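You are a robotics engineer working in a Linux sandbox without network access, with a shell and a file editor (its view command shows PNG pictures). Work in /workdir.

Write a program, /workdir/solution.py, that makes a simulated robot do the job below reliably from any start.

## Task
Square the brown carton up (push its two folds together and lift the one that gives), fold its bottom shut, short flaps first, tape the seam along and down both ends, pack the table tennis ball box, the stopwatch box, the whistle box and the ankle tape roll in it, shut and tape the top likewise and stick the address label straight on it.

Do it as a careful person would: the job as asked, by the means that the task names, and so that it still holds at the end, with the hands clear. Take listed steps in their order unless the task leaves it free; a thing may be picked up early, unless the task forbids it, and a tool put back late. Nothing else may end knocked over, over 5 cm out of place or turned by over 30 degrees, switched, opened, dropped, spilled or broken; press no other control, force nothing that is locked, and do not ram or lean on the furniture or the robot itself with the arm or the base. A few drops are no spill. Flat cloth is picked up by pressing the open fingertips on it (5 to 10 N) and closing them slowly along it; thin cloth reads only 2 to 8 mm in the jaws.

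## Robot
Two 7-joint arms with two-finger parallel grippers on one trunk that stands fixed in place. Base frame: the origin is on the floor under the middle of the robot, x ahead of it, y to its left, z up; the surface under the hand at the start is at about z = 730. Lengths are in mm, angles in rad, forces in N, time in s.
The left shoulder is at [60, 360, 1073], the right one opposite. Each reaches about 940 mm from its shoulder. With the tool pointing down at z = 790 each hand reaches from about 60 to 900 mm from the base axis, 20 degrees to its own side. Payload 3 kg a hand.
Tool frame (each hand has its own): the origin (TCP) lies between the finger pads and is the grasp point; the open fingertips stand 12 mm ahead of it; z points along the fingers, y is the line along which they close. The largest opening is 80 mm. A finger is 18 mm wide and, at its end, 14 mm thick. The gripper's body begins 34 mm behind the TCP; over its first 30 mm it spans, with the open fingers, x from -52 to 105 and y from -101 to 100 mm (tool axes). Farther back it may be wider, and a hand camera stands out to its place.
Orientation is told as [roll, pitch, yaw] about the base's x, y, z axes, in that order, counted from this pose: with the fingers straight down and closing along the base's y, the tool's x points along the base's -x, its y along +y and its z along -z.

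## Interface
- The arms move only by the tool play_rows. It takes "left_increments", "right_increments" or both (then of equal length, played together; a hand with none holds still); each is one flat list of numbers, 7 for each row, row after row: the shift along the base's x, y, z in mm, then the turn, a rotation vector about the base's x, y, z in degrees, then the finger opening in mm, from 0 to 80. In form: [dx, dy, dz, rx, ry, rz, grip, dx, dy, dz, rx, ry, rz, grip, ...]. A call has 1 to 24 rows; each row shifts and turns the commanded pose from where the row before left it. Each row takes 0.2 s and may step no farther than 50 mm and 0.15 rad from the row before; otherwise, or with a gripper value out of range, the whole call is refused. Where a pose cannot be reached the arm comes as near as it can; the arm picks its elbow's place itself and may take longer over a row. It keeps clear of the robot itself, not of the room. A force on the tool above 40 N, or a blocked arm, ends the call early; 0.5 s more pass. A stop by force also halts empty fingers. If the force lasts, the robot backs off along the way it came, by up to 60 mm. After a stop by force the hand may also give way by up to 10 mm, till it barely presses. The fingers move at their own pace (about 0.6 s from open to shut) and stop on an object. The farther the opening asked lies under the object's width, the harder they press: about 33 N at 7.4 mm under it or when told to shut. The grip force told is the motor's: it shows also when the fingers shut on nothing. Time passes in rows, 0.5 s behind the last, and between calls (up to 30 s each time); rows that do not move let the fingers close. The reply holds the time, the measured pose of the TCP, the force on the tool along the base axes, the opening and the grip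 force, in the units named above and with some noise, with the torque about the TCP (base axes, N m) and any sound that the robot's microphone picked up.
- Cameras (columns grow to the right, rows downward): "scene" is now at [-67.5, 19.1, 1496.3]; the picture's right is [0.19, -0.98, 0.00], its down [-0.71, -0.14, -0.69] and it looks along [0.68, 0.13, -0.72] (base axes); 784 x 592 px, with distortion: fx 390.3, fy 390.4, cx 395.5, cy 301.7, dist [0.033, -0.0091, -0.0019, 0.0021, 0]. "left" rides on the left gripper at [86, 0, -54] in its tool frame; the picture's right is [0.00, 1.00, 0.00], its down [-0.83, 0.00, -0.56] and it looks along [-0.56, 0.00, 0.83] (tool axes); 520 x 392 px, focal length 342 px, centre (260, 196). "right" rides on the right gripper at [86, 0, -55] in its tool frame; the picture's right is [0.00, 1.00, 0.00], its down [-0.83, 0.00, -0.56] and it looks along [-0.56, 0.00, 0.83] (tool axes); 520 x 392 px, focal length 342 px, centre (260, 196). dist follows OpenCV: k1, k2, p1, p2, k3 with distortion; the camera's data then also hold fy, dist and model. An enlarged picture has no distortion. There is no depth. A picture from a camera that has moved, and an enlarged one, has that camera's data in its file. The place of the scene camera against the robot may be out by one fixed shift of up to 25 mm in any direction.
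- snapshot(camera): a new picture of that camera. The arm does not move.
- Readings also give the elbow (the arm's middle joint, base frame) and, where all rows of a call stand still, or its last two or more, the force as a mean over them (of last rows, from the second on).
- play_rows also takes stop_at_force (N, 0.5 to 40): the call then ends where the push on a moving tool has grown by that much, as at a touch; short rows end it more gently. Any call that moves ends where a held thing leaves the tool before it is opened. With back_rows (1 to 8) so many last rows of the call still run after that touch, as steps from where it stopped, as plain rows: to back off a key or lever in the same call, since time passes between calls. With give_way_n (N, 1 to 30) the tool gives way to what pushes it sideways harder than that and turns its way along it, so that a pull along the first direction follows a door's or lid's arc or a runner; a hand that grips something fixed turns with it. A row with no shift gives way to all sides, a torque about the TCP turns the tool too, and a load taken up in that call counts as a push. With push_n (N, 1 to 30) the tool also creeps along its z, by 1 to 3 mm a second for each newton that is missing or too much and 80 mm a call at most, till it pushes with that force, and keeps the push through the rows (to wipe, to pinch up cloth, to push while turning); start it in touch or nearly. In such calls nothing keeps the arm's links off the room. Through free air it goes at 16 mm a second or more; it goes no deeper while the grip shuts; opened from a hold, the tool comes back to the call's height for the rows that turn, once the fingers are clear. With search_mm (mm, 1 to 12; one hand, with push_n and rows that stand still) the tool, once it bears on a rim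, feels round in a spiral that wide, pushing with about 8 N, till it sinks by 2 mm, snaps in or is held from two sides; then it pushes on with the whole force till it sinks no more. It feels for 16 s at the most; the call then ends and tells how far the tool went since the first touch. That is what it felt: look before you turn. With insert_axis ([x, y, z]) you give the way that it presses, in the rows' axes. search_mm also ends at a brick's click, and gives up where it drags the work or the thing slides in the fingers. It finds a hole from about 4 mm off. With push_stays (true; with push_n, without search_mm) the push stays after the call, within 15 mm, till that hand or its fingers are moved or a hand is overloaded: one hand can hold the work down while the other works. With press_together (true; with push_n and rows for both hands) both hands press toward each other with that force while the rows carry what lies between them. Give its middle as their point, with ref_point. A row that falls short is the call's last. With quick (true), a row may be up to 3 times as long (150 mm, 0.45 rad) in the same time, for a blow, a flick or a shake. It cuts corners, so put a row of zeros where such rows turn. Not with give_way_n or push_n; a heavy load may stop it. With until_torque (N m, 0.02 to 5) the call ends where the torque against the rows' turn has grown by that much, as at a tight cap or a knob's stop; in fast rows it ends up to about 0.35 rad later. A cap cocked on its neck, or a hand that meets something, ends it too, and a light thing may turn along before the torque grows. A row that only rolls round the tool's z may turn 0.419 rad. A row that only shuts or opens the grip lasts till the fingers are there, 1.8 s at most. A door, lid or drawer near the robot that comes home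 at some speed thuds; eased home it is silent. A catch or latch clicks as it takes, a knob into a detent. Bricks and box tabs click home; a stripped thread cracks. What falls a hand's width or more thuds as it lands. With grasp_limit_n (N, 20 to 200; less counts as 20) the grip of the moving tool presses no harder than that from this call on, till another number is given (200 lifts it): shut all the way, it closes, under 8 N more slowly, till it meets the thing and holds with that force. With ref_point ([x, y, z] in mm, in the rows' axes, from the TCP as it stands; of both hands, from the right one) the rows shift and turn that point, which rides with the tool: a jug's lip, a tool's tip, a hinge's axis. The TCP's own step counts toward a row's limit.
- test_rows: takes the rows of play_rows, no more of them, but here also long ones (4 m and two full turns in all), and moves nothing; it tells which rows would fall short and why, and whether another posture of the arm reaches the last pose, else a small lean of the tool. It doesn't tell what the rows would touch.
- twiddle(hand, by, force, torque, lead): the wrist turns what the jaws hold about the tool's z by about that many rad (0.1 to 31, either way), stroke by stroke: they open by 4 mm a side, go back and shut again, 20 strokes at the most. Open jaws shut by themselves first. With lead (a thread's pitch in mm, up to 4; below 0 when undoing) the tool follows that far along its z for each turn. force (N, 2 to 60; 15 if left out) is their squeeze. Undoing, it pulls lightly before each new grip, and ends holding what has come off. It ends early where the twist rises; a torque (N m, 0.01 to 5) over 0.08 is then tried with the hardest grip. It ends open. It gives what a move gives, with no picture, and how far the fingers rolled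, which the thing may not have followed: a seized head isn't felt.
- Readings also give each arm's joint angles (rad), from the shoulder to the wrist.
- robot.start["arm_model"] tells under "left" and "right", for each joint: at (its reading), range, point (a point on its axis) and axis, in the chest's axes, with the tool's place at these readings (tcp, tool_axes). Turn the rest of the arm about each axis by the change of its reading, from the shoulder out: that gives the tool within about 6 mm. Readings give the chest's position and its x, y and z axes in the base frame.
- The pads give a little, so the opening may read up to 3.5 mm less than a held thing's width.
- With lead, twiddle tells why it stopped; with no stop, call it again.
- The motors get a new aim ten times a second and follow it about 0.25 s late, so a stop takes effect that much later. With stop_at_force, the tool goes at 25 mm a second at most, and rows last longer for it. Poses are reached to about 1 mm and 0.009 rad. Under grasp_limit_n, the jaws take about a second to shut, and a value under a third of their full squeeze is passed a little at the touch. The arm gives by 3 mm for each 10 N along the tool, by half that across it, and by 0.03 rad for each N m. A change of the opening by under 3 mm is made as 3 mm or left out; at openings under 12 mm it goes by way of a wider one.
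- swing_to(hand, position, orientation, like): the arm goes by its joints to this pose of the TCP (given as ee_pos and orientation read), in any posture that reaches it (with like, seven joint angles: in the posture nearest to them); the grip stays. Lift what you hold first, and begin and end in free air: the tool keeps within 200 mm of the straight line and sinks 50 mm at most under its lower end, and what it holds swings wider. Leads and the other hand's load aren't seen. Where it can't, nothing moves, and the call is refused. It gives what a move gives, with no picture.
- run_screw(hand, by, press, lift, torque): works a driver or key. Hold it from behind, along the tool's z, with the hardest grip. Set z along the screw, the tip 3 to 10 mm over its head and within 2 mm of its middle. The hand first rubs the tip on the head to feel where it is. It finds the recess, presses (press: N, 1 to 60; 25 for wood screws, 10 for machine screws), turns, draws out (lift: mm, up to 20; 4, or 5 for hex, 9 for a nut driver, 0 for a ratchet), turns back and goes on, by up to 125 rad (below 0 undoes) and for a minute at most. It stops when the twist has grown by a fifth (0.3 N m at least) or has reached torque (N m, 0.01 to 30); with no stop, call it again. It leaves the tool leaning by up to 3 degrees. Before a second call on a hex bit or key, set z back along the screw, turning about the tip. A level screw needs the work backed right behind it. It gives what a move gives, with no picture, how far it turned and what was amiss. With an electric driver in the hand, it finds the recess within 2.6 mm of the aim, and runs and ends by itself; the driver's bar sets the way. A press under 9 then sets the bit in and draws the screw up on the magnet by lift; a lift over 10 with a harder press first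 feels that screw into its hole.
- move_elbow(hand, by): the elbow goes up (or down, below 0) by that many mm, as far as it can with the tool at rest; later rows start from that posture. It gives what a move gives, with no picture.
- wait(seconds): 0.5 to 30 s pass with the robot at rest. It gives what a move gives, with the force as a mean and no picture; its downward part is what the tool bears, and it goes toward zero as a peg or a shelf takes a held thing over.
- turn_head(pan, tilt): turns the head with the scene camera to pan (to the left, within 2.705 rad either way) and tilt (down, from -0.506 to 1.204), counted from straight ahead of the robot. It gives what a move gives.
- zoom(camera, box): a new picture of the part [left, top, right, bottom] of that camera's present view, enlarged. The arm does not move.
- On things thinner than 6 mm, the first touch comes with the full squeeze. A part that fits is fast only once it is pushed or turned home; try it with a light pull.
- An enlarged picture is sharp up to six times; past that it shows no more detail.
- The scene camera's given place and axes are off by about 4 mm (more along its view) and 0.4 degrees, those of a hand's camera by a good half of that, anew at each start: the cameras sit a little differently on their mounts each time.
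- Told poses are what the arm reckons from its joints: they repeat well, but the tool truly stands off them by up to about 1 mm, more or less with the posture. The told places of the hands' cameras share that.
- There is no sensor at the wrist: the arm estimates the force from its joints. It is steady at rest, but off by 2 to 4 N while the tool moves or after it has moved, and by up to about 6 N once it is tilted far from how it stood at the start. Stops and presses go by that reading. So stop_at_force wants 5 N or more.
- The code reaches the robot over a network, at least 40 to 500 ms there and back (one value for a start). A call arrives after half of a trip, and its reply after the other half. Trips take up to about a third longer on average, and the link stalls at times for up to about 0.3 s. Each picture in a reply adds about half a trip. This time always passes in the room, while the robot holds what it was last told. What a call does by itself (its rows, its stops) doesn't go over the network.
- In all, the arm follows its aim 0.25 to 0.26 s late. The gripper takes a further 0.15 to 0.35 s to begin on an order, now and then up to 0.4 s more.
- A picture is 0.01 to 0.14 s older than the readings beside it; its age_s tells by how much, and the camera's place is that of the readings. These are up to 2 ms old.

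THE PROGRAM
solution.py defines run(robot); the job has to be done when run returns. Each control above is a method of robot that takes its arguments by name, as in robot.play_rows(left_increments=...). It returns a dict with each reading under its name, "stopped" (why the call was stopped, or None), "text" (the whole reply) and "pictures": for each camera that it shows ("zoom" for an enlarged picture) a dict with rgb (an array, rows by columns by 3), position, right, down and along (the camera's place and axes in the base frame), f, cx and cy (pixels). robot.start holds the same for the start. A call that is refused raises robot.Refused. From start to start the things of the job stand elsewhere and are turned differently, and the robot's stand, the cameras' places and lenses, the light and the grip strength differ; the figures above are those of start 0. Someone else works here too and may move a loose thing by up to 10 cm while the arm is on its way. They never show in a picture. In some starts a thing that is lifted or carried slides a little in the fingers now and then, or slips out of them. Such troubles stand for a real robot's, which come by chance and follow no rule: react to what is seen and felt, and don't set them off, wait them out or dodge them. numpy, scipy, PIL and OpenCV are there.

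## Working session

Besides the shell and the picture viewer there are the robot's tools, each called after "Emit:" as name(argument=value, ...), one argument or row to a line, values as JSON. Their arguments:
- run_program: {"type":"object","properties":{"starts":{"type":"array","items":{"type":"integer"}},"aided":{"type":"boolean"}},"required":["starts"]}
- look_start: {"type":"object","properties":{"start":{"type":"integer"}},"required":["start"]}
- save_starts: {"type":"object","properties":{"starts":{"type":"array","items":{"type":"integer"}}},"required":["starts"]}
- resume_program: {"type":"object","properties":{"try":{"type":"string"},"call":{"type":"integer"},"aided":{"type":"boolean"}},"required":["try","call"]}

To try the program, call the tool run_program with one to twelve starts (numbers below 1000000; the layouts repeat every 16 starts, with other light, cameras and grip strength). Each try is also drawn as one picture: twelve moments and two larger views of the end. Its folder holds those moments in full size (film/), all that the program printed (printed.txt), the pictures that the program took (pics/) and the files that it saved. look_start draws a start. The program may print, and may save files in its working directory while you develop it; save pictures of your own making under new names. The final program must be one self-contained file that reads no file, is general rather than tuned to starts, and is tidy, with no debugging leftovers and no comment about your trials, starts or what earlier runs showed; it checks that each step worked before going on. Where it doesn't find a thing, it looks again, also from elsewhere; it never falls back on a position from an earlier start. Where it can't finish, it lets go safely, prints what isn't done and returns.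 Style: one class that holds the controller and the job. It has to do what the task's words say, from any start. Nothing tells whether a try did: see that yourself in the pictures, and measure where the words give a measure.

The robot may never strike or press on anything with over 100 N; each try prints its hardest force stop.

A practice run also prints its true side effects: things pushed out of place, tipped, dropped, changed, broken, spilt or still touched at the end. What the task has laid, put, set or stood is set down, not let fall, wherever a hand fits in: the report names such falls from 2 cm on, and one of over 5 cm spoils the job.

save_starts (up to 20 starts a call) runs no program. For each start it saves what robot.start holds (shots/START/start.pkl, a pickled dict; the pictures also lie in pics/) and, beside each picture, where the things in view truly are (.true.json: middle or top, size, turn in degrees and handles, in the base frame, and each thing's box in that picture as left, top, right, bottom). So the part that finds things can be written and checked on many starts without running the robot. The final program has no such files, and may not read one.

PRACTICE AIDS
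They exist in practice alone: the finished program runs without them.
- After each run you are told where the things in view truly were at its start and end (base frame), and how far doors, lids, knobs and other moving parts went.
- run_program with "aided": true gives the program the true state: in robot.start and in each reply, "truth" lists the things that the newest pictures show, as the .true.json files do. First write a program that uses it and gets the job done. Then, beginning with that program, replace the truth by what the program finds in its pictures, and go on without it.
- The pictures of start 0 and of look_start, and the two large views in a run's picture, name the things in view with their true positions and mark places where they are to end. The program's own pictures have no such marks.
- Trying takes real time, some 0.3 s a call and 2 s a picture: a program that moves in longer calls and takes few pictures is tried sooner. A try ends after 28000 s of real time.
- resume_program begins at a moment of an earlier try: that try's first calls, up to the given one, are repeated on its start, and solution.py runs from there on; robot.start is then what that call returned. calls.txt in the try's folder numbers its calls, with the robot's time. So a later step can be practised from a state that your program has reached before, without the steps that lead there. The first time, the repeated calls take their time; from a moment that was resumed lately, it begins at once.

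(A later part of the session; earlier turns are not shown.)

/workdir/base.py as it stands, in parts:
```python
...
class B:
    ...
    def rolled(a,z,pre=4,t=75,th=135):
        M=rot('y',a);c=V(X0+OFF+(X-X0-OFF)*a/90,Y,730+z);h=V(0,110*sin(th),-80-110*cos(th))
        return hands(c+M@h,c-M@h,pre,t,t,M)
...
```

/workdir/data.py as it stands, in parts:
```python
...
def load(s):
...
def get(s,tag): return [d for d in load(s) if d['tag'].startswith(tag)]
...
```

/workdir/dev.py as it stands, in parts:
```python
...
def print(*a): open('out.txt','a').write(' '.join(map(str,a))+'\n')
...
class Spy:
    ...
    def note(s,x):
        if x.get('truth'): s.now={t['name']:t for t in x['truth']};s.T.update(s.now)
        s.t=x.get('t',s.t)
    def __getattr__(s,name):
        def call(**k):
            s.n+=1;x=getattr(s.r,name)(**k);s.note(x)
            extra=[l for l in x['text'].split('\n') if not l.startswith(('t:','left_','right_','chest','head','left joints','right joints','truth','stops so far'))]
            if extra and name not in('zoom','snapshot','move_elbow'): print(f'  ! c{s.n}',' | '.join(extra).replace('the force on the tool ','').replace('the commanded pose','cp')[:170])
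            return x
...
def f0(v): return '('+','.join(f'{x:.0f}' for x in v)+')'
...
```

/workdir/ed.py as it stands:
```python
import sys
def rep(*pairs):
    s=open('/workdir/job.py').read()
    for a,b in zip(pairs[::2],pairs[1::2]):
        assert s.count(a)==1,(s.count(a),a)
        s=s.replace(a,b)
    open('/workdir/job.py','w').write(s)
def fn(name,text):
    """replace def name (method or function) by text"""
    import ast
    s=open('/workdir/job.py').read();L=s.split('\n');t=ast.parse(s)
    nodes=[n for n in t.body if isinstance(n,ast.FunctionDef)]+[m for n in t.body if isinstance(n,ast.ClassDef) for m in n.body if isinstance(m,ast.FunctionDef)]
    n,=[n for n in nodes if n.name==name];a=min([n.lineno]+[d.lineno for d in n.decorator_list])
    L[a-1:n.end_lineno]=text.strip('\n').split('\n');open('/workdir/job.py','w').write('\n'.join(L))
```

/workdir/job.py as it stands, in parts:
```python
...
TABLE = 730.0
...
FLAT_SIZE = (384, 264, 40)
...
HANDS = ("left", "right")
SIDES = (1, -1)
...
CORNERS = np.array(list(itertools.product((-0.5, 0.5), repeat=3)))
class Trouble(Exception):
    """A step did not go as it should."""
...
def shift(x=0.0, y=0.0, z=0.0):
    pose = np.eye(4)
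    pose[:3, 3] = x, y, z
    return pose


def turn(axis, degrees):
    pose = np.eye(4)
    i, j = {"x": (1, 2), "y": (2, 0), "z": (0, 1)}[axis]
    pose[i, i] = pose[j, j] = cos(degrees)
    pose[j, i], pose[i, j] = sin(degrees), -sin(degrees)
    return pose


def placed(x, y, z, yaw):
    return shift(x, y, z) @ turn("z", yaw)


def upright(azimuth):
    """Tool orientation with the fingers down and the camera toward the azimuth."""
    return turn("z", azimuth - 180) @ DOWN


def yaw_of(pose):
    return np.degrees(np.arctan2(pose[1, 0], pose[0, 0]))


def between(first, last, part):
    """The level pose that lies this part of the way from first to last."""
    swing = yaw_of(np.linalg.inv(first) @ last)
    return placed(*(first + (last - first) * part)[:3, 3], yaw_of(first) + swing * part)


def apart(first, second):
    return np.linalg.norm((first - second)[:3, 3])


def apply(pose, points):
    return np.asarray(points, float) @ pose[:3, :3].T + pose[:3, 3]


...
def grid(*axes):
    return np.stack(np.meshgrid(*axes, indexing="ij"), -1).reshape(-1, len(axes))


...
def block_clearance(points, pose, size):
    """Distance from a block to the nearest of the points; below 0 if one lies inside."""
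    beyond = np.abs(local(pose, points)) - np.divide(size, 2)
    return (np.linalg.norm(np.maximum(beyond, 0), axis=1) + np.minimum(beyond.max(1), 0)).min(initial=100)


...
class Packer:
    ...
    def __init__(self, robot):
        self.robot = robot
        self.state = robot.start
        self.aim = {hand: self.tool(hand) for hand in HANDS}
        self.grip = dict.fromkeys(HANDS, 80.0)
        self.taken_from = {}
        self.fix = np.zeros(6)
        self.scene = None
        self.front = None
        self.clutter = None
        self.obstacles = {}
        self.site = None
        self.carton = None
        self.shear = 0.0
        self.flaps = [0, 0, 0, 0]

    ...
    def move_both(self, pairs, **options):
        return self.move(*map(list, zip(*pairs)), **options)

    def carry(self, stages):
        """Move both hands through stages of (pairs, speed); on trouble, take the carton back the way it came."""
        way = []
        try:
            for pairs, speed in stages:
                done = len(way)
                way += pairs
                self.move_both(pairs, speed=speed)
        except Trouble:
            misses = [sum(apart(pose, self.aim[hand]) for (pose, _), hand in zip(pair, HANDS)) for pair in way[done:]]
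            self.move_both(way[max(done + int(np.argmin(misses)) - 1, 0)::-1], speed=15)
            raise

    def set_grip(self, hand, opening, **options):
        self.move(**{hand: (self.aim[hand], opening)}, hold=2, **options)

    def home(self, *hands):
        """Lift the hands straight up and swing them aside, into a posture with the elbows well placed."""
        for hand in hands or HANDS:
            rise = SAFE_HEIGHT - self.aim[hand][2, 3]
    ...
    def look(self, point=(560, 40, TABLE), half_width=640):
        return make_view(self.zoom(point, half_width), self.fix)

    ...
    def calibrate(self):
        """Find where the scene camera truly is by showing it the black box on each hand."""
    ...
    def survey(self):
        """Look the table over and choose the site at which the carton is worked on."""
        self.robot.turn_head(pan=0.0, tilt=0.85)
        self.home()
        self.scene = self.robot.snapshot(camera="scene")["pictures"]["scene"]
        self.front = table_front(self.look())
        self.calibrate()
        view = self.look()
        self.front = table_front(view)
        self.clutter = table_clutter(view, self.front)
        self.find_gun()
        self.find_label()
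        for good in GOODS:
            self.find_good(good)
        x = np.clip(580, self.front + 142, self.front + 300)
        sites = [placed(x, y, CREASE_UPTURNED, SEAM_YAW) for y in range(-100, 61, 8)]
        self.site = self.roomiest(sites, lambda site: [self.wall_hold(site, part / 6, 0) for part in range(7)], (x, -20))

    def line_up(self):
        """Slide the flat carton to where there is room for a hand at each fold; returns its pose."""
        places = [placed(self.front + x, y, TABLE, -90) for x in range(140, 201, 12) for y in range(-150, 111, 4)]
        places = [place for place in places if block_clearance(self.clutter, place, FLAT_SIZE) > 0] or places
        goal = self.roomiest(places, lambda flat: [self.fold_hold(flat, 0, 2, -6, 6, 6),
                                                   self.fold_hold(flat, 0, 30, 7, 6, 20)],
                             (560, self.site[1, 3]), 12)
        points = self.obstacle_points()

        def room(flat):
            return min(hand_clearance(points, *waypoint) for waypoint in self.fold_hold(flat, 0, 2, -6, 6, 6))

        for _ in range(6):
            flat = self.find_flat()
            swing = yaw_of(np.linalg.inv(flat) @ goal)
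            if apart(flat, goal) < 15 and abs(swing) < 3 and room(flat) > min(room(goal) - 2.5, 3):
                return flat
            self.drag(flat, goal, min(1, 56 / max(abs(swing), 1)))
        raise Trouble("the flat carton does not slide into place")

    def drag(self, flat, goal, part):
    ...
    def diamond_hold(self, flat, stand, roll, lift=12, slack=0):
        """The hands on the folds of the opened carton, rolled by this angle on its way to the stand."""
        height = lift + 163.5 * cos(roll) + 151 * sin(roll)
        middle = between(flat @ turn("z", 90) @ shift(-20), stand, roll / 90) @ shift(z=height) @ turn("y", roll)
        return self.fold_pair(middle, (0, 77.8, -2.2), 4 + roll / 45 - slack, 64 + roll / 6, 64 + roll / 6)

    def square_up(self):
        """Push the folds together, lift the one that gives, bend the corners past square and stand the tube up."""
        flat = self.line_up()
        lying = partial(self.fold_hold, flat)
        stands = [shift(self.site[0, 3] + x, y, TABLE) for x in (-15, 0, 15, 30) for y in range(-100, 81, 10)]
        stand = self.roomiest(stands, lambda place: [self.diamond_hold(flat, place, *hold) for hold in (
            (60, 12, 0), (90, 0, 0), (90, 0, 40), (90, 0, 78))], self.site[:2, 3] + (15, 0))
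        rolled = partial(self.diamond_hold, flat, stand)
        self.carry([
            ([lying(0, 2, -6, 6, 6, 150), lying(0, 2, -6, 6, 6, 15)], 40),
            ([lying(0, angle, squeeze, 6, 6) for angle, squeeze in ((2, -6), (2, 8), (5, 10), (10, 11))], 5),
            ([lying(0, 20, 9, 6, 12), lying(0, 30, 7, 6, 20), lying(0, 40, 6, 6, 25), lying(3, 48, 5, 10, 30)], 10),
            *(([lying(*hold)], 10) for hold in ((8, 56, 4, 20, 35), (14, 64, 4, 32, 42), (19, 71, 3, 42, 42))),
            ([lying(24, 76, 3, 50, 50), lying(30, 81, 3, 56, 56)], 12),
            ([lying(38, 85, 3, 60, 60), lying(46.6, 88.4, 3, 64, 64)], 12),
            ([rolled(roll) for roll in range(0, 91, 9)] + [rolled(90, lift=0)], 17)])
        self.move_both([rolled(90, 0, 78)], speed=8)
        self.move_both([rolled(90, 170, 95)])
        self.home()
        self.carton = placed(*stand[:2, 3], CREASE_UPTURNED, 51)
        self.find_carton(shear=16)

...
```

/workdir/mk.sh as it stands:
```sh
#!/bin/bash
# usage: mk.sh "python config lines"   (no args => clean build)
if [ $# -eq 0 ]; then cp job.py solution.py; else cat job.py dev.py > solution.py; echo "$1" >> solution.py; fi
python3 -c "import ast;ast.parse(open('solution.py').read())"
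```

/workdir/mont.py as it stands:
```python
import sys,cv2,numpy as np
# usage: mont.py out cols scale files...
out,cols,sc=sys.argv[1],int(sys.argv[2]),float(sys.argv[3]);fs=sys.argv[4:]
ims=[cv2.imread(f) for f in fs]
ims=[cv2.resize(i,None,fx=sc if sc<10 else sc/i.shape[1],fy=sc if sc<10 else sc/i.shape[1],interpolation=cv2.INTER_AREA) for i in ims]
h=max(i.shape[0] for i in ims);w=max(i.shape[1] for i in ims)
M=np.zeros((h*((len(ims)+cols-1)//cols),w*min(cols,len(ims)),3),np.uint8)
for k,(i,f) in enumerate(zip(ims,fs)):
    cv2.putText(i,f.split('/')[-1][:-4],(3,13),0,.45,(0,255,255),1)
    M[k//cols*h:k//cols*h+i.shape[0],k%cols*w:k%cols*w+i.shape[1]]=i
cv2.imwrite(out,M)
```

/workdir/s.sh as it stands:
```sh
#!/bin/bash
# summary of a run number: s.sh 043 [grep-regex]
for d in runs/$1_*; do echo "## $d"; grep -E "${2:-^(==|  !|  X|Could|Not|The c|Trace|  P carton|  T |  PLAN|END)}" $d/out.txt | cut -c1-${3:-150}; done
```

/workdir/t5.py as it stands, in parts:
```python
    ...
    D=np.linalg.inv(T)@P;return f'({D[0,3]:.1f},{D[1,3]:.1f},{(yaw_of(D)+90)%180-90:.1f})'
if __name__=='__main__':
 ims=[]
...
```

```bash
cd /workdir && python3 mont.py v/m.png 2 620 runs/044_start20/film/10_221s.png $(ls runs/044_start20/pics/*zoom.png | tail -3); ls runs/044_start28/film runs/044_start31/film | tr '\n' ' '
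```

```text
runs/044_start28/film: 00_0s.png 01_7s.png 02_17s.png 03_26s.png 04_37s.png 05_50s.png 06_63s.png 07_76s.png 08_87s.png 09_94s.png 10_108s.png 11_118s.png  runs/044_start31/film: 00_0s.png 01_7s.png 02_7s.png 03_19s.png 04_27s.png 05_33s.png 06_41s.png 07_47s.png 08_52s.png 09_67s.png 10_73s.png 11_77s.png 
```

View /workdir/v/m.png

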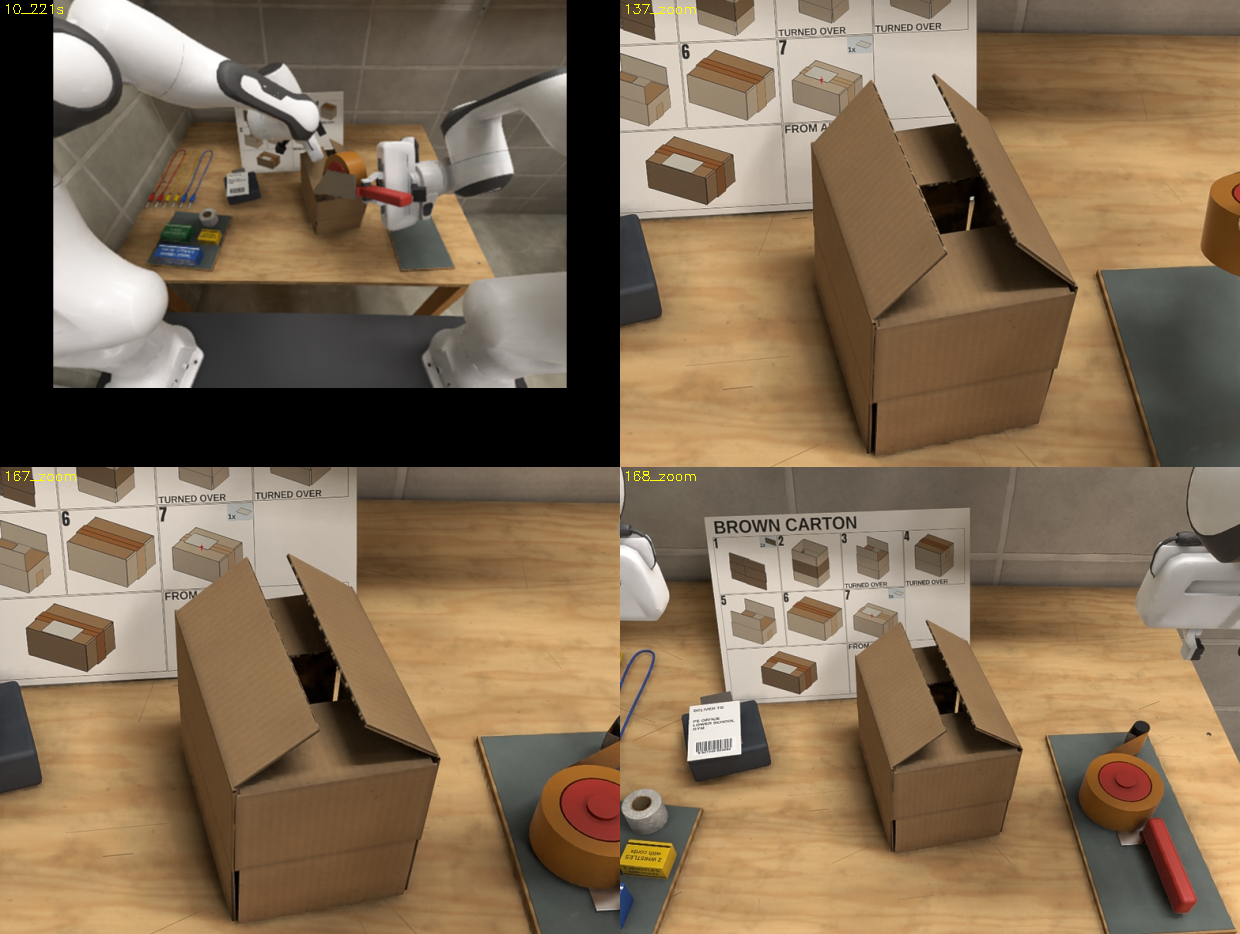

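```bash
cd /workdir && cat data.py; ls shots | tr '\n' ' '; ls shots/7 shots/7/pics; python3 - <<'E'
import json,glob
T={}
for f in glob.glob('shots/15/**/*.true.json',recursive=True):
    j=json.load(open(f));j=j if isinstance(j,list) else j.get('things',j)
    for t in j:T[t['name']]=t
for n in('gear board','tape gun board','label feeder','red tape gun'):print(T.get(n))
E
ls runs/044_start28/pics | sed -n '/^07[0-9]/p' | tr '\n' ' '; sed -n '52,54p' runs/044_start28/calls.txt | cut -c1-200
```

```text
import pickle,glob,cv2,numpy as np
def load(s):
    for r in ('041','040'):
        try: f=open(f'/workdir/runs/{r}_start{s}/data.pkl','rb')
        except OSError: continue
        o=[]
        try:
            while 1:
                d=pickle.load(f);d['pic']['rgb']=cv2.imdecode(d['pic']['rgb'],1);o.append(d)
        except EOFError: pass
        return o
def get(s,tag): return [d for d in load(s) if d['tag'].startswith(tag)]
def save(name,ims,cols=3,w=520):
    ims=[cv2.resize(i,(w,int(w*i.shape[0]/i.shape[1])),interpolation=cv2.INTER_AREA) for i in ims]
    h=max(i.shape[0] for i in ims);R=(len(ims)+cols-1)//cols
    o=np.zeros((R*h,cols*w,3),np.uint8)
    for k,i in enumerate(ims):
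        if i.ndim==2:i=np.dstack([i]*3)
        o[k//cols*h:k//cols*h+i.shape[0],k%cols*w:k%cols*w+w]=i
    cv2.imwrite(name,o[...,::-1])
0 1 10 11 12 13 14 15 2 3 4 5 6 7 8 9 shots/7:
pics
start.pkl

shots/7/pics:
000_left.json
000_left.png
000_left.true.json
000_right.json
000_right.png
000_right.true.json
000_scene.json
000_scene.png
000_scene.true.json
{'name': 'gear board', 'centre': [390.0, 288.0, 735.0], 'size': [210.0, 210.0, 10.0], 'yaw': -90.0, 'tilt': 0, 'foot_top_z': [730.0, 740.0], 'box': [40, 0, 278, 152]}
None
None
None
073_zoom.json 073_zoom.png 52 89.6 s play_rows
53 94.0 s play_rows
54 95.4 s move_elbow
```

```bash
cd /workdir && cat > t7.py <<'E'
from job import *
from data import *
import pickle
np.set_printoptions(suppress=True,precision=0,linewidth=200)
def truth(s):
    T={}
    for d in load(s):
        for t in (d['truth'].values() if isinstance(d['truth'],dict) else d['truth']): T.setdefault(t['name'],t)
    return T
if __name__=='__main__':
  TT={s:truth(s) for s in range(16,32)};pickle.dump(TT,open('TT.pkl','wb'))
  print({k:v['size'] for k,v in TT[31].items() if 'carton' not in k})
  for s,T in TT.items():
    g,b=T['gear board'],T['tape gun board']
    def span(t):
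        c=apply(placed(*t['centre'],t['yaw']),CORNERS*t['size']);return c[:,0].min(),c[:,0].max(),c[:,1].min(),c[:,1].max()
    print(s,'gear',np.array(span(g)),'gun',np.array(span(b)),'feeder',np.array(span(T['label feeder'])),[k for k in T if not any(w in k for w in('carton','board','box','roll','label','gun'))])
E
python3 t7.py; python3 mont.py v/m.png 2 620 runs/044_start28/film/09_94s.png runs/044_start28/pics/073_zoom.png
```

```text
{'table tennis ball box': [125.0, 42.0, 42.0], 'stopwatch box': [85.0, 52.0, 30.0], 'whistle box': [60.0, 40.0, 28.0], 'ankle tape roll': [54.0, 54.0, 38.0], 'address label': [76.0, 114.0, 0.0], 'blue plug': [14.0, 14.0, 70.0], 'yellow plug': [14.0, 14.0, 70.0], 'red tape gun': [307.0, 125.0, 58.0], 'gear board': [210.0, 210.0, 10.0], 'tape gun board': [170.0, 360.0, 10.0], 'label feeder': [120.0, 118.0, 75.0], 'red plug': [14.0, 14.0, 70.0]}
16 gear [425. 645. 237. 457.] gun [ 430.  798. -451. -263.] feeder [697. 819. 194. 318.] ['blue plug', 'yellow plug', 'red plug', 'blue lead', 'yellow lead']
17 gear [475. 703. 207. 435.] gun [ 488.  848. -425. -255.] feeder [764. 882. 235. 355.] ['blue plug', 'yellow plug', 'red plug']
18 gear [429. 657. 235. 463.] gun [ 433.  813. -471. -253.] feeder [682. 836. 144. 300.] ['blue plug', 'yellow plug', 'red plug', 'blue lead']
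19 gear [427. 651. 210. 434.] gun [ 438.  806. -458. -270.] feeder [686. 836. 189. 339.] ['blue plug', 'yellow plug', 'red plug']
20 gear [285. 513. 287. 515.] gun [ 293.  663. -438. -244.] feeder [537. 689. 192. 346.] ['yellow plug', 'blue plug', 'red plug']
21 gear [453. 663. 155. 365.] gun [ 438.  798. -475. -305.] feeder [714. 832. 185. 305.] ['blue plug', 'yellow plug', 'red plug']
22 gear [433. 673. 236. 476.] gun [ 434.  810. -435. -229.] feeder [707. 859. 252. 406.] ['blue plug', 'yellow plug', 'red plug']
23 gear [329. 557. 186. 414.] gun [ 334.  700. -424. -242.] feeder [638. 756. 201. 321.] ['blue plug', 'yellow plug', 'red plug']
24 gear [452. 686. 143. 377.] gun [ 443.  809. -494. -312.] feeder [713. 835. 138. 262.] ['blue plug', 'yellow plug', 'red plug', 'blue lead']
25 gear [436. 650. 149. 363.] gun [ 443.  813. -508. -314.] feeder [682. 802. 137. 259.] ['blue plug', 'yellow plug', 'red plug']
26 gear [491. 715. 280. 504.] gun [ 478.  860. -495. -271.] feeder [744. 898. 234. 390.] ['blue plug', 'yellow plug', 'red plug', 'blue lead']
27 gear [384. 598. 196. 410.] gun [ 375.  735. -460. -290.] feeder [650. 798. 226. 376.] ['blue plug', 'yellow plug', 'red plug']
28 gear [553. 763. 155. 365.] gun [ 532.  914. -491. -267.] feeder [802. 932. 195. 327.] ['store door lever', 'blue plug', 'yellow plug']
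29 gear [437. 661. 116. 340.] gun [ 430.  800. -510. -316.] feeder [698. 842. 152. 296.] ['blue plug', 'yellow plug', 'red plug']
30 gear [478. 692. 295. 509.] gun [ 479.  861. -481. -257.] feeder [717. 873. 228. 386.] ['blue plug', 'yellow plug', 'red plug']
31 gear [285. 495. 183. 393.] gun [ 288.  656. -398. -210.] feeder [560. 706. 229. 375.] ['blue plug', 'yellow plug', 'red plug']
```

View /workdir/v/m.png

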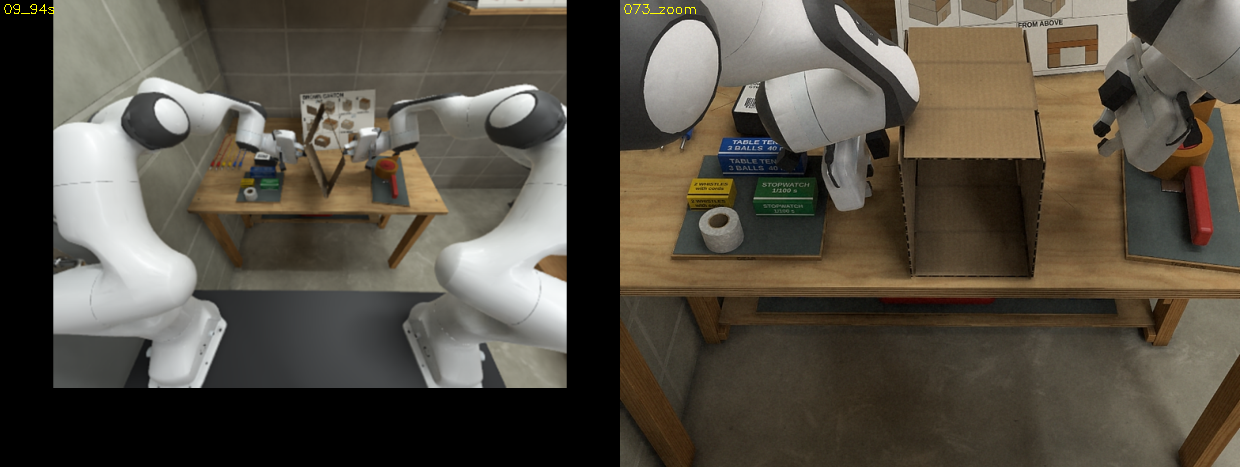

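```bash
cd /workdir && ./mk.sh "
UNTIL='set the';FAILS=0
def carry(s,stages):
    for p,v in stages[:-1]: s.move_both(p,speed=v)
    p,v=stages[-1]
    for a,b in((0,4),(4,6),(6,8),(8,12)):
        try: s.move_both(p[a:b],speed=v)
        finally:
            s.look((s.aim['left']+s.aim['right'])[:3,3]/2,250);s.truth();s.robot.snapshot(camera='right')
Dev.carry=carry
Dev.let_go=lambda s:None
"
```

```text
(no output)
```

Emit:
resume_program(
  try="044_start28",
  call=31,
  aided=true,
)

```text
start 28: the program ran to its end; ended at 117 s after 40 calls; force stops 0; side effects: none; picture: runs/045_start28/film.png
truly, at the start (base frame, mm): brown carton middle [673.0, 5.0, 732.0], turned -99.0 degrees; table tennis ball box middle [733.0, 260.0, 761.0], turned -90.0 degrees; brown carton inside top [629.0, 12.0, 813.0], turned -99.0 degrees; stopwatch box middle [653.0, 215.0, 755.0], turned -90.0 degrees; whistle box middle [658.0, 325.0, 754.0], turned -90.0 degrees; ankle tape roll middle [584.0, 295.0, 759.0], turned -90.0 degrees; address label middle [842.0, 264.0, 805.0], turned -96.0 degrees; brown carton back bottom flap middle [559.0, -139.0, 741.0], turned to 0.0 degrees (shut 90.0, open 0.0); brown carton right bottom flap middle [558.0, -169.0, 735.0], turned to -0.0 degrees (shut 90.0, open 0.0); brown carton back wall middle [649.0, -153.0, 741.0], turned to 178.0 degrees (shut 90.0, open 0.0); brown carton back top flap middle [740.0, -166.0, 741.0], turned to 0.0 degrees (shut 90.0, open 0.0); brown carton front bottom flap middle [583.0, 19.0, 732.0], turned to 0.0 degrees (shut 90.0, open 0.0); brown carton left bottom flap middle [591.0, 48.0, 738.0], turned to 0.0 degrees (shut 90.0, open 0.0); brown carton left wall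 middle [678.0, 35.0, 738.0], turned to 2.0 degrees (shut 90.0, open 0.0); red tape gun middle [717.0, -372.0, 769.0], turned -9.0 degrees; brown carton front top flap middle [763.0, -8.0, 732.0], turned to 0.0 degrees (shut 90.0, open 0.0)
truly, at the end (base frame, mm): brown carton middle [592.0, -3.0, 861.0], turned -128.0 degrees; table tennis ball box middle [733.0, 260.0, 761.0], turned -90.0 degrees; stopwatch box middle [653.0, 215.0, 755.0], turned -90.0 degrees; whistle box middle [658.0, 325.0, 754.0], turned -90.0 degrees; ankle tape roll middle [584.0, 295.0, 759.0], turned -90.0 degrees; address label middle [842.0, 264.0, 805.0], turned -96.0 degrees; brown carton right bottom flap middle [595.0, -128.0, 949.0], turned to -0.0 degrees (shut 90.0, open 0.0); brown carton right wall middle [596.0, -128.0, 861.0], turned to 101.3 degrees (shut 90.0, open 0.0); brown carton front bottom flap middle [592.0, -3.0, 953.0], turned to 0.0 degrees (shut 90.0, open 0.0); brown carton right top flap middle [595.0, -128.0, 774.0], turned to -0.0 degrees (shut 90.0, open 0.0); brown carton back bottom flap middle [737.0, -78.0, 953.0], turned to 0.0 degrees (shut 90.0, open 0.0); gear board middle [658.0, 260.0, 735.0], turned -90.0 degrees; brown carton left bottom flap middle [734.0, 48.0, 949.0], turned to 0.0 degrees (shut 90.0, open 0.0); red tape gun middle [717.0, -372.0, 769.0], turned -9.0 degrees; brown carton back wall middle [737.0, -78.0, 861.0], turned to 78.7 degrees (shut 90.0, open 0.0); tape gun board middle [723.0, -379.0, 735.0], turned -99.0 degrees
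truly, parts that move: brown carton back bottom flap turns from 90 (shut) to 0 (open) degrees: 0 at the start, 0 to 0 on the way, 0 at the end; brown carton right bottom flap turns from 90 (shut) to 0 (open) degrees: -0 at the start, -0 to -0 on the way, -0 at the end; brown carton back wall turns from 90 (shut) to 0 (open) degrees: 178 at the start, 45 to 178 on the way, 78.7 at the end; brown carton back top flap turns from 90 (shut) to 0 (open) degrees: 0 at the start, 0 to 0 on the way, 0 at the end; brown carton front bottom flap turns from 90 (shut) to 0 (open) degrees: 0 at the start, 0 to 0 on the way, 0 at the end; brown carton left bottom flap turns from 90 (shut) to 0 (open) degrees: 0 at the start, 0 to 0 on the way, 0 at the end; brown carton left wall turns from 90 (shut) to 0 (open) degrees: 2 at the start, 2 to 135 on the way, 101.3 at the end; brown carton front top flap turns from 90 (shut) to 0 (open) degrees: 0 at the start, 0 to 0 on the way, 0 at the end
```

```bash
cd /workdir && d=$(ls -d runs/* | tail -1); tail -24 $d/out.txt | cut -c3-140; python3 mont.py v/m.png 4 390 $(ls $d/pics/*zoom.png | tail -5|head -4) $(ls $d/pics/*right.png | tail -4)
```

```text
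  L square_up:732 c51 (669,62,845) e (2.0,6.5,1.9) F (2,11,4) w 26.0 ey 346 q (-0.1,0.8,0.4,1.8,1.1,0.7,-2.3) 
  R square_up:732 c51 (666,-185,893) e (0.4,-2.0,3.5) F (-4,-3,10) w 26.2 ey -452 q (-0.6,0.7,0.8,1.9,0.8,0.8,-2.2) 
  L square_up:732 c52 (669,30,890) e (2.1,5.7,-0.5) F (2,11,-0) w 26.0 ey 351 q (-0.1,0.7,0.5,1.8,1.2,0.8,-2.3) 
  R square_up:732 c52 (667,-159,890) e (0.9,-6.3,-0.9) F (-3,-11,-0) w 26.0 ey -463 q (-0.6,0.8,0.8,1.9,0.9,0.8,-2.2) 
  L square_up:732 c53 (667,37,950) e (2.8,6.7,-0.4) F (3,13,-1) w 26.0 ey 361 q (-0.1,0.7,0.5,1.7,1.1,1.1,-1.7) 
  R square_up:732 c53 (666,-151,952) e (0.3,-7.5,-2.0) F (-3,-12,-2) w 26.0 ey -456 q (-0.6,0.7,0.8,1.8,0.8,1.1,-1.7) 
T (681,-56,920,64) t 53 lw=135
  L square_up:732 c56 (666,42,959) e (3.8,7.5,-0.5) F (3,15,-1) w 26.0 ey 368 q (-0.2,0.7,0.5,1.7,1.1,1.2,-1.4) 
  R square_up:732 c56 (665,-146,960) e (0.9,-7.8,-1.8) F (-3,-14,0) w 26.0 ey -457 q (-0.6,0.8,0.8,1.7,0.9,1.2,-1.4) 
T (678,-52,940,53) t 61 lw=135
  L square_up:732 c60 (664,46,947) e (3.5,7.6,-0.3) F (3,14,-1) w 26.2 ey 352 q (-0.1,0.8,0.3,1.6,1.3,1.4,-1.2) 
  R square_up:732 c60 (665,-141,948) e (1.4,-8.8,-1.5) F (-4,-14,-1) w 26.0 ey -460 q (-0.6,0.9,0.7,1.7,0.9,1.3,-1.2) 
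T (674,-47,944,46) t 72 lw=135
  L square_up:732 c63 (661,53,880) e (3.1,8.8,-0.7) F (2,18,-1) w 26.0 ey 356 q (-0.1,0.9,0.3,1.6,1.4,1.4,-0.9) 
  R square_up:732 c63 (664,-133,879) e (1.3,-9.0,-2.1) F (-2,-17,2) w 26.0 ey -460 q (-0.5,1.0,0.7,1.7,1.0,1.3,-0.8) 
T (667,-39,908,43) t 90 lw=135
  L square_up:740 c66 (657,122,882) e (0.8,-0.7,0.6) F (3,-1,-1) w 26.0 ey 385 q (-0.2,0.9,0.2,1.7,1.3,1.5,-0.9) 
  R square_up:740 c66 (663,-202,880) e (-1.2,0.1,-1.3) F (-2,3,-1) w 26.0 ey -485 q (-0.6,1.0,0.6,1.6,0.9,1.4,-0.8) 
  L square_up:741 c68 (657,139,1051) e (1.2,-0.6,-0.4) F (3,-1,-1) w 26.0 ey 389 q (-0.2,0.5,0.3,1.8,1.3,1.6,-0.7) 
  R square_up:741 c68 (664,-219,1050) e (-1.0,-0.1,-1.0) F (-2,2,-1) w 26.0 ey -479 q (-0.7,0.7,0.7,1.7,1.1,1.5,-0.6) 
P carton c71 s0.51 (666,-40,52) err (1.2,-1.5,-0.1) shear -10.9/-10.7 [0, 0, 0, 0] 
T (664,-41,908,52) t 90
OP
D t115.8 real100
```

View /workdir/v/m.png

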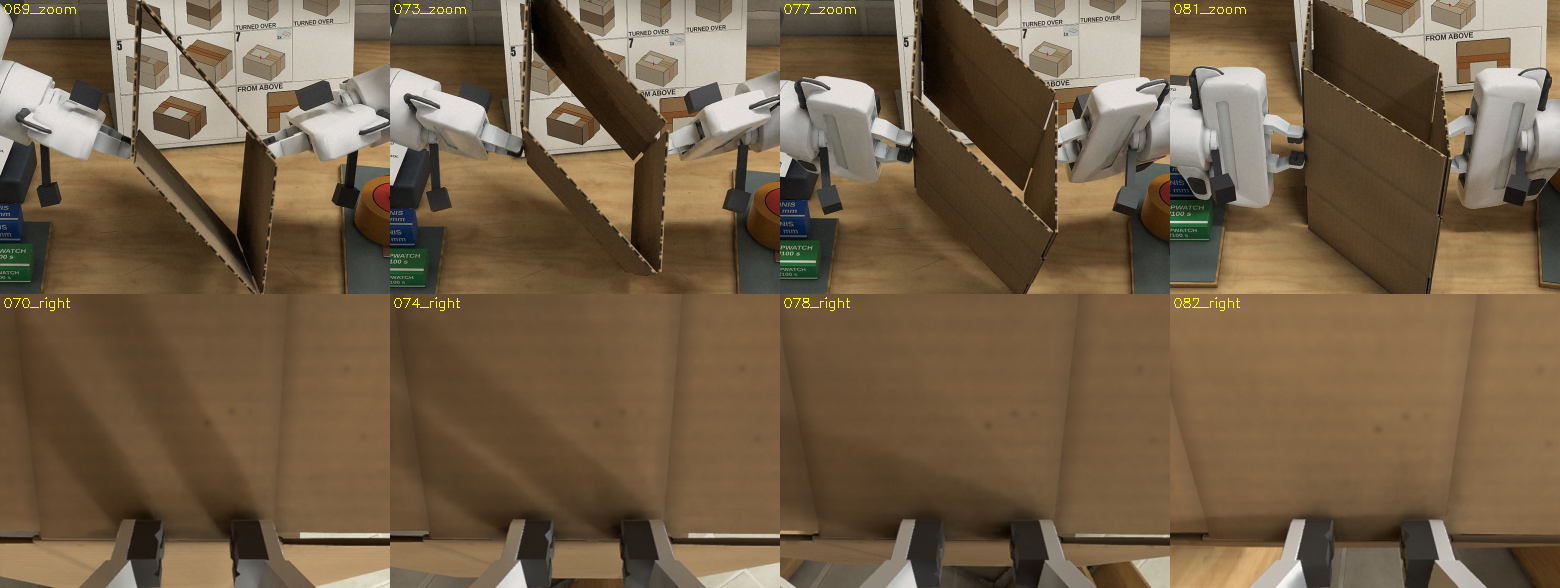

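```bash
cd /workdir && grep PLAN runs/044_start20/out.txt; grep -h "heard" runs/033*/out.txt runs/025*/out.txt | cut -c1-200 | head -8; python3 - <<'E'
s=open('dev.py').read()
s=s.replace('''        if x.get('truth'): s.now={t['name']:t for t in x['truth']};s.T.update(s.now)
''','''        if x.get('truth'):
            s.now={t['name']:t for t in x['truth']};s.T.update(s.now)
            for n,t in s.now.items():
                if 'carton' in n or 'plug' in n or 'lead' in n: continue
                c=np.array(t['centre']);o=s.at.setdefault(n,c);h=s.home.setdefault(n,c)
                if np.abs(c-o).max()>2.5 and np.abs(o-h).max()<110 and abs(c[2]-h[2])<25 and np.abs(c-h).max()<130: print(f'  ~ c{s.n}',n,'moved',f0(c-o),'t',t.get('tilt'));s.at[n]=c
''').replace("s.T={};","s.T={};s.at={};s.home={};").replace("'stops so far'))]","'stops so far','hardest press'))]")
open('dev.py','w').write(s)
E
sed -i 's/  !|/  !|  ~|/' s.sh
```

```text
  PLAN (556,-52,15) front 256.0 room ['(29,14)', '(66,39)', '(67,70)', '(63,29)', '(99,36)', '(91,43)', '(17,25)']
  PLAN (432,-14,-90) front 256.0 room ['(17,13)', '(29,43)']
  PLAN (586,-60,0) front 256.0 room ['(87,96)', '(30,39)', '(17,25)', '(2,11)']
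   ! heard: rip, snap, rip, rip
   ! heard: rip, rip, rip, rip
   ! heard: rip, rip
   ! heard: rip, snap, rip
   ! heard: snap
```

```bash
cd /workdir && python3 - <<'E'
from ed import *
rep('4 + roll / 45 - slack','3.5 - slack',
'''        stands = [shift(self.site[0, 3] + x, y, TABLE) for x in (-15, 0, 15, 30) for y in range(-100, 81, 10)]
''','''        stands = [shift(self.site[0, 3] + x, y, TABLE) for x in (-15, 0, 15) for y in range(-100, 81, 6)]
''','(90, 0, 40), (90, 0, 78))], self.site[:2, 3] + (15, 0))','(90, 0, 56), (90, 40, 76))], self.site[:2, 3])',
'''        self.move_both([rolled(90, 0, 78)], speed=8)
        self.move_both([rolled(90, 170, 95)])
''','''        self.move_both([rolled(90, 0, 56), rolled(90, 40, 76)], speed=8)
        self.move_both([rolled(90, 170, 95)])
''',
'''        self.calibrate()
        view = self.look()
''','''        self.calibrate()
        self.take_stock()

    def take_stock(self):
        """Note what stands where and choose the site at which the carton is worked on."""
        view = self.look()
''','''        """Look the table over and choose the site at which the carton is worked on."""
''','',
'''        flat = self.line_up()
        lying''','''        flat = self.line_up()
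        if self.make_room(flat):
            self.take_stock()
            flat = self.line_up()
        lying''',
'''        self.site = None
''','''        self.site = None
        self.room_made = False
''',
'''            self.drag(flat, goal, min(1, 56 / max(abs(swing), 1)))
        raise Trouble("the flat carton does not slide into place")
''','''            self.drag(self.drag_path(flat, goal, min(1, 56 / max(abs(swing), 1))))
        raise Trouble("the flat carton does not slide into place")

    def make_room(self, flat):
        """Ease the boards a little apart with the flat carton if they leave no room for a finger at each fold."""
        beside = self.clutter[abs(self.clutter[:, 0] - flat[0, 3] + 20) < 30, 1] - flat[1, 3]
        gaps = [(side * beside)[side * beside > 0].min(initial=400) - 190 for side in SIDES]
        if sum(gaps) > 50 or self.room_made:
            return False
        self.room_made = True
        push = min(34 - sum(gaps) / 2, 26)
        self.drag([flat, *(shift(y=side * (gap + push)) @ flat for side, gap in zip(SIDES, gaps)), flat])
        return True
''')
fn('drag','''
    def drag_path(self, flat, goal, part):
        """Poses that take the flat carton this part of the way to the goal, round the clutter."""
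        swing = yaw_of(np.linalg.inv(flat) @ goal) * part
        offsets = grid(range(-72, 73, 6), range(-48, 49, 6))
        path = [flat]
        for done in np.linspace(0, part, int(abs(swing) / 7) + 3)[1:]:
            wish = between(flat, goal, done)
            places = [shift(*offset) @ wish for offset in offsets if wish[0, 3] + offset[0] > self.front + 90]
            path.append(goal if done == 1 else max(places, key=lambda place: (
                min(block_clearance(self.clutter, place, FLAT_SIZE), 8) - 0.03 * apart(place, wish)
                - 0.02 * apart(place, path[-1]))))
        return path

    def drag(self, path):
        """Press on the flat carton with both hands and slide it along the path."""
        across = turn("z", -yaw_of(between(path[0], path[-1], 0.5)))

        def press(place, height):
            return [(place @ across @ shift(0, side * 108, height) @ upright(side * 90), 0) for side in SIDES]

        self.move_both([press(path[0], 170), press(path[0], 35)])
        self.move_both([press(path[0], 18)], speed=2)
        self.move_both([press(place, 18) for place in path[1:]], speed=10)
        self.move_both([press(path[-1], 170)])
        self.home()
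''')
fn('carry','''
    def carry(self, stages):
        """Move both hands through stages of (pairs, speed); go on after one stop, and back out after a second."""
        way = []
        for pairs, speed in stages:
            for last_try in (False, True):
                try:
                    self.move_both(pairs, speed=speed)
                    way += pairs
                    break
                except Trouble:
                    reached = np.argmin([sum(apart(pose, self.aim[hand]) for (pose, _), hand in zip(pair, HANDS))
                                         for pair in pairs])
                    way, pairs, speed = way + pairs[:reached], pairs[reached:], speed / 2
                    if last_try:
                        for pair in way[::-1]:
                            self.move_both([pair], speed=15)
                        raise
''')
E
./mk.sh "
UNTIL='turn the';FAILS=0
_roll=Dev.roll
def roll(s,path,speed=8):
    if path[0][0]==121:
        s.peek(200)
        for p in [(125,-42,85),(121,-42,85),(117,-42,85),(117,-32,85),(117,-20,85),(117,0,85)]: _roll(s,[p])
        s.peek(200)
        for p in [(115,9,83),(108,15,80),(70,15,80),(40,15,80)]: _roll(s,[p])
    else: _roll(s,path,speed)
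    s.peek(200)
Dev.roll=roll
"
```

```text
(no output)
```

Emit:
resume_program(
  try="044_start20",
  call=103,
  aided=true,
)

```text
start 20: the program ran to its end; ended at 259 s after 53 calls; force stops 0; side effects: none; picture: runs/046_start20/film.png
truly, at the start (base frame, mm): table tennis ball box middle [324.0, 408.0, 761.0], turned 85.0 degrees; brown carton inside top [365.0, 136.0, 813.0], turned -94.0 degrees; stopwatch box middle [408.0, 445.0, 755.0], turned 85.0 degrees; whistle box middle [393.0, 336.0, 754.0], turned 85.0 degrees; ankle tape roll middle [469.0, 359.0, 759.0], turned 85.0 degrees; address label middle [589.0, 260.0, 805.0], turned -70.0 degrees; gear board middle [399.0, 401.0, 735.0], turned 85.0 degrees; yellow plug middle [563.0, 514.0, 737.0], turned 90.0 degrees; blue plug middle [563.0, 486.0, 737.0], turned 90.0 degrees; yellow plug middle [563.0, 546.0, 737.0], turned 90.0 degrees; red plug middle [563.0, 574.0, 737.0], turned 90.0 degrees; blue plug middle [563.0, 454.0, 737.0], turned 90.0 degrees; red plug middle [563.0, 606.0, 737.0], turned 90.0 degrees; brown carton left top flap middle [499.0, 158.0, 738.0], turned to 0.0 degrees (shut 90.0, open 0.0); brown carton front top flap middle [501.0, 127.0, 732.0], turned to 0.0 degrees (shut 90.0, open 0.0); brown carton back top flap middle [491.0, -32.0, 741.0], turned to 0.0 degrees (shut 90.0, open 0.0)
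truly, at the end (base frame, mm): brown carton middle [530.0, 35.0, 861.0], turned -166.0 degrees; table tennis ball box middle [324.0, 408.0, 761.0], turned 85.0 degrees; stopwatch box middle [408.0, 445.0, 755.0], turned 85.0 degrees; whistle box middle [393.0, 336.0, 754.0], turned 85.0 degrees; ankle tape roll middle [469.0, 359.0, 759.0], turned 85.0 degrees; address label middle [590.0, 275.0, 805.0], turned -79.0 degrees; brown carton back bottom flap middle [558.0, -93.0, 937.0], turned to 52.8 degrees (shut 90.0, open 0.0); red tape gun middle [471.0, -337.0, 769.0], turned 5.0 degrees; brown carton right bottom flap middle [479.0, -63.0, 909.0], turned to 88.4 degrees (shut 90.0, open 0.0); brown carton back wall middle [566.0, -124.0, 861.0], turned to 91.4 degrees (shut 90.0, open 0.0); brown carton right wall middle [440.0, -72.0, 861.0], turned to 88.6 degrees (shut 90.0, open 0.0); tape gun board middle [479.0, -342.0, 735.0], turned -86.0 degrees; gear board middle [399.0, 401.0, 735.0], turned 85.0 degrees; label feeder middle [612.0, 270.0, 767.0], turned -71.0 degrees; brown carton front bottom flap middle [538.0, 4.0, 937.0], turned to 52.8 degrees (shut 90.0, open 0.0); blue plug middle [563.0, 454.0, 737.0], turned 90.0 degrees
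truly, parts that move: brown carton left top flap turns from 90 (shut) to 0 (open) degrees: 0 at the start, -0.2 to 0 on the way, -0.2 at the end; brown carton front top flap turns from 90 (shut) to 0 (open) degrees: 0 at the start, 0 to 4.6 on the way, 1.4 at the end; brown carton back top flap turns from 90 (shut) to 0 (open) degrees: 0 at the start, 0 to 3.8 on the way, 0.3 at the end; brown carton left wall turns from 90 (shut) to 0 (open) degrees: 2 at the start, 2 to 135 on the way, 88.6 at the end; brown carton back wall turns from 90 (shut) to 0 (open) degrees: 178 at the start, 45 to 178 on the way, 91.4 at the end; brown carton left bottom flap turns from 90 (shut) to 0 (open) degrees: 0 at the start, 0 to 122.4 on the way, 88.4 at the end; brown carton front bottom flap turns from 90 (shut) to 0 (open) degrees: 0 at the start, -1.1 to 90.3 on the way, 52.8 at the end; brown carton back bottom flap turns from 90 (shut) to 0 (open) degrees: 0 at the start, -4.2 to 90.3 on the way, 52.8 at the end
```

```bash
cd /workdir && cat > l.sh <<'E'
#!/bin/bash
# l.sh [from-regex] [to-regex] [dir]: compact log
d=${3:-$(ls -d runs/* | tail -1)}; sed -n "/${1:-==}/,/${2:-END}/p" $d/out.txt | grep -v ' home:' | sed -E 's/ ey -?[0-9]+ q \([^)]*\)//; s/^ +//; s/ [a-z_<>]+:([0-9]+) / :\1 /' | cut -c1-150
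E
chmod +x l.sh; ./l.sh hold_long | grep -v ':5[0-9][0-9] '; d=$(ls -d runs/* | tail -1);python3 mont.py v/m.png 4 390 $(ls $d/pics/*zoom.png | tail -9 | head -8)
```

```text
L :892 c112 (473,-80,993) e (-0.4,0.5,-0.8) F (-2,0,0) w 80.2 
L :893 c113 (473,-82,928) e (-0.4,-0.9,7.6) F (-0,1,18) w 30.4 
R :909 c114 (707,-20,1135) e (0.4,0.0,-0.1) F (1,-3,-7) w 22.0 Tq[0.38, -0.17, 0.41]
R :910 c115 (703,-21,1052) e (0.0,-0.2,-0.4) F (2,-0,-8) w 22.0 Tq[0.43, -0.25, 0.56]
T (550,-60,908,15) t 90
gun in hand (-6,0,-15) (-2,1,14)
T (550,-60,908,15) t 90
gun in hand (-5,0,-15) (-2,1,14)
R :911 c118 (688,-25,1052) e (0.2,-0.1,-0.1) F (2,-0,-10) w 22.0 Tq[0.68, -0.12, 0.47]
R :911 c119 (685,-26,1053) e (0.4,-0.5,0.5) F (4,0,-9) w 22.0 Tq[0.75, -0.6, 0.26]
R :911 c120 (682,-27,1053) e (1.2,-0.5,0.5) F (4,1,-8) w 22.0 Tq[0.71, -0.71, 0.21]
R :911 c121 (682,-27,1062) e (1.0,-0.4,0.0) F (4,-0,-9) w 22.0 Tq[0.71, -0.71, 0.25]
R :911 c122 (681,-27,1074) e (0.7,-0.5,-0.4) F (4,-0,-9) w 22.0 Tq[0.7, -0.79, 0.18]
R :911 c123 (681,-27,1094) e (0.6,-0.2,0.2) F (3,0,-9) w 22.0 Tq[0.72, -0.65, 0.2]
T (550,-60,908,15) t 90
gun in hand (-5,-1,-14) (-2,1,14)
R :911 c125 (672,-29,1105) e (0.0,-0.4,1.2) F (3,-2,-5) w 22.0 Tq[0.66, -0.45, 0.43]
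R :911 c126 (656,-33,1112) e (0.3,-0.3,1.5) F (4,-0,-4) w 22.0 Tq[0.63, -0.49, 0.48]
R :911 c127 (619,-43,1112) e (-0.5,-0.5,1.7) F (3,-2,0) w 22.0 Tq[0.85, -0.4, 0.5]
R :911 c128 (590,-50,1112) e (-0.3,-0.7,1.7) F (1,-2,-1) w 22.0 Tq[0.94, -0.28, 0.39]
T (550,-60,908,15) t 90
gun in hand (-6,-0,-15) (-2,0,14)
L :913 c130 (442,120,1020) e (-1.2,0.6,-0.3) F (-0,0,1) w 31.5 
R :914 c132 (326,-118,1059) e (-0.1,-0.6,-0.1) F (-0,0,-4) w 22.8 Tq[0.6, -0.49, 0.39]
T (548,-59,908,14) t 90 bbf=53 fbf=78 rbf=89
gun in hand (-4,-2,-15) (1,3,14)
L :917 c134 (597,-4,962) e (-0.9,0.6,-1.1) F (-2,0,0) w 39.5 
L :918 c135 (597,-4,928) e (-0.2,0.2,7.9) F (-2,0,18) w 39.5 
R :919 c136 (306,-124,999) e (-0.4,-1.2,-0.1) F (-3,-3,-6) w 22.4 Tq[0.23, 0.42, 0.5]
T (546,-60,908,14) t 90 bbf=53
gun in hand (-6,1,-15) (-2,-1,15)
R :920 c138 (346,-113,1031) e (-0.9,-1.0,0.4) F (-3,-2,-6) w 23.2 Tq[0.36, 0.31, 0.43]
T (546,-60,908,14) t 90 bbf=53
gun in hand (-6,3,-15) (-2,-3,15)
R :921 c140 (377,-106,1146) e (-0.3,-1.2,0.7) F (1,-2,-8) w 22.0 Tq[0.49, -0.21, 0.31]
T (546,-60,908,14) t 90 bbf=53
gun in hand (-6,0,-14) (-3,0,13)
L :922 c142 (597,96,1038) e (-0.2,0.1,-1.5) F (-2,1,-1) w 39.5 
R :924 c145 (560,-251,1146) e (0.5,-1.1,0.4) F (-0,-2,-6) w 22.0 Tq[0.17, -0.24, 0.27]
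~ c147 red tape gun moved (0,0,18) t 7
~ c148 red tape gun moved (0,0,-17) t 0
! c148 stopped in row 6 (right hand): changed by as much as was asked; cp now lies on the row's line, as far along as the tool got
P carton c153 s0.46 (549,-45,14) err (1.3,-0.9,0.2) shear 0.0/1.2 [90, 90, 90, 90] 
T (548,-44,908,14) t 90 bbf=53 fbf=53 rbf=88
taped 0.15
taped 0.0
X 
T (548,-44,908,14) t 90 bbf=53 fbf=53 rbf=88
Could not tape the bottom: the tape does not cover the seam and the end
STOP
END t259.2 real127
```

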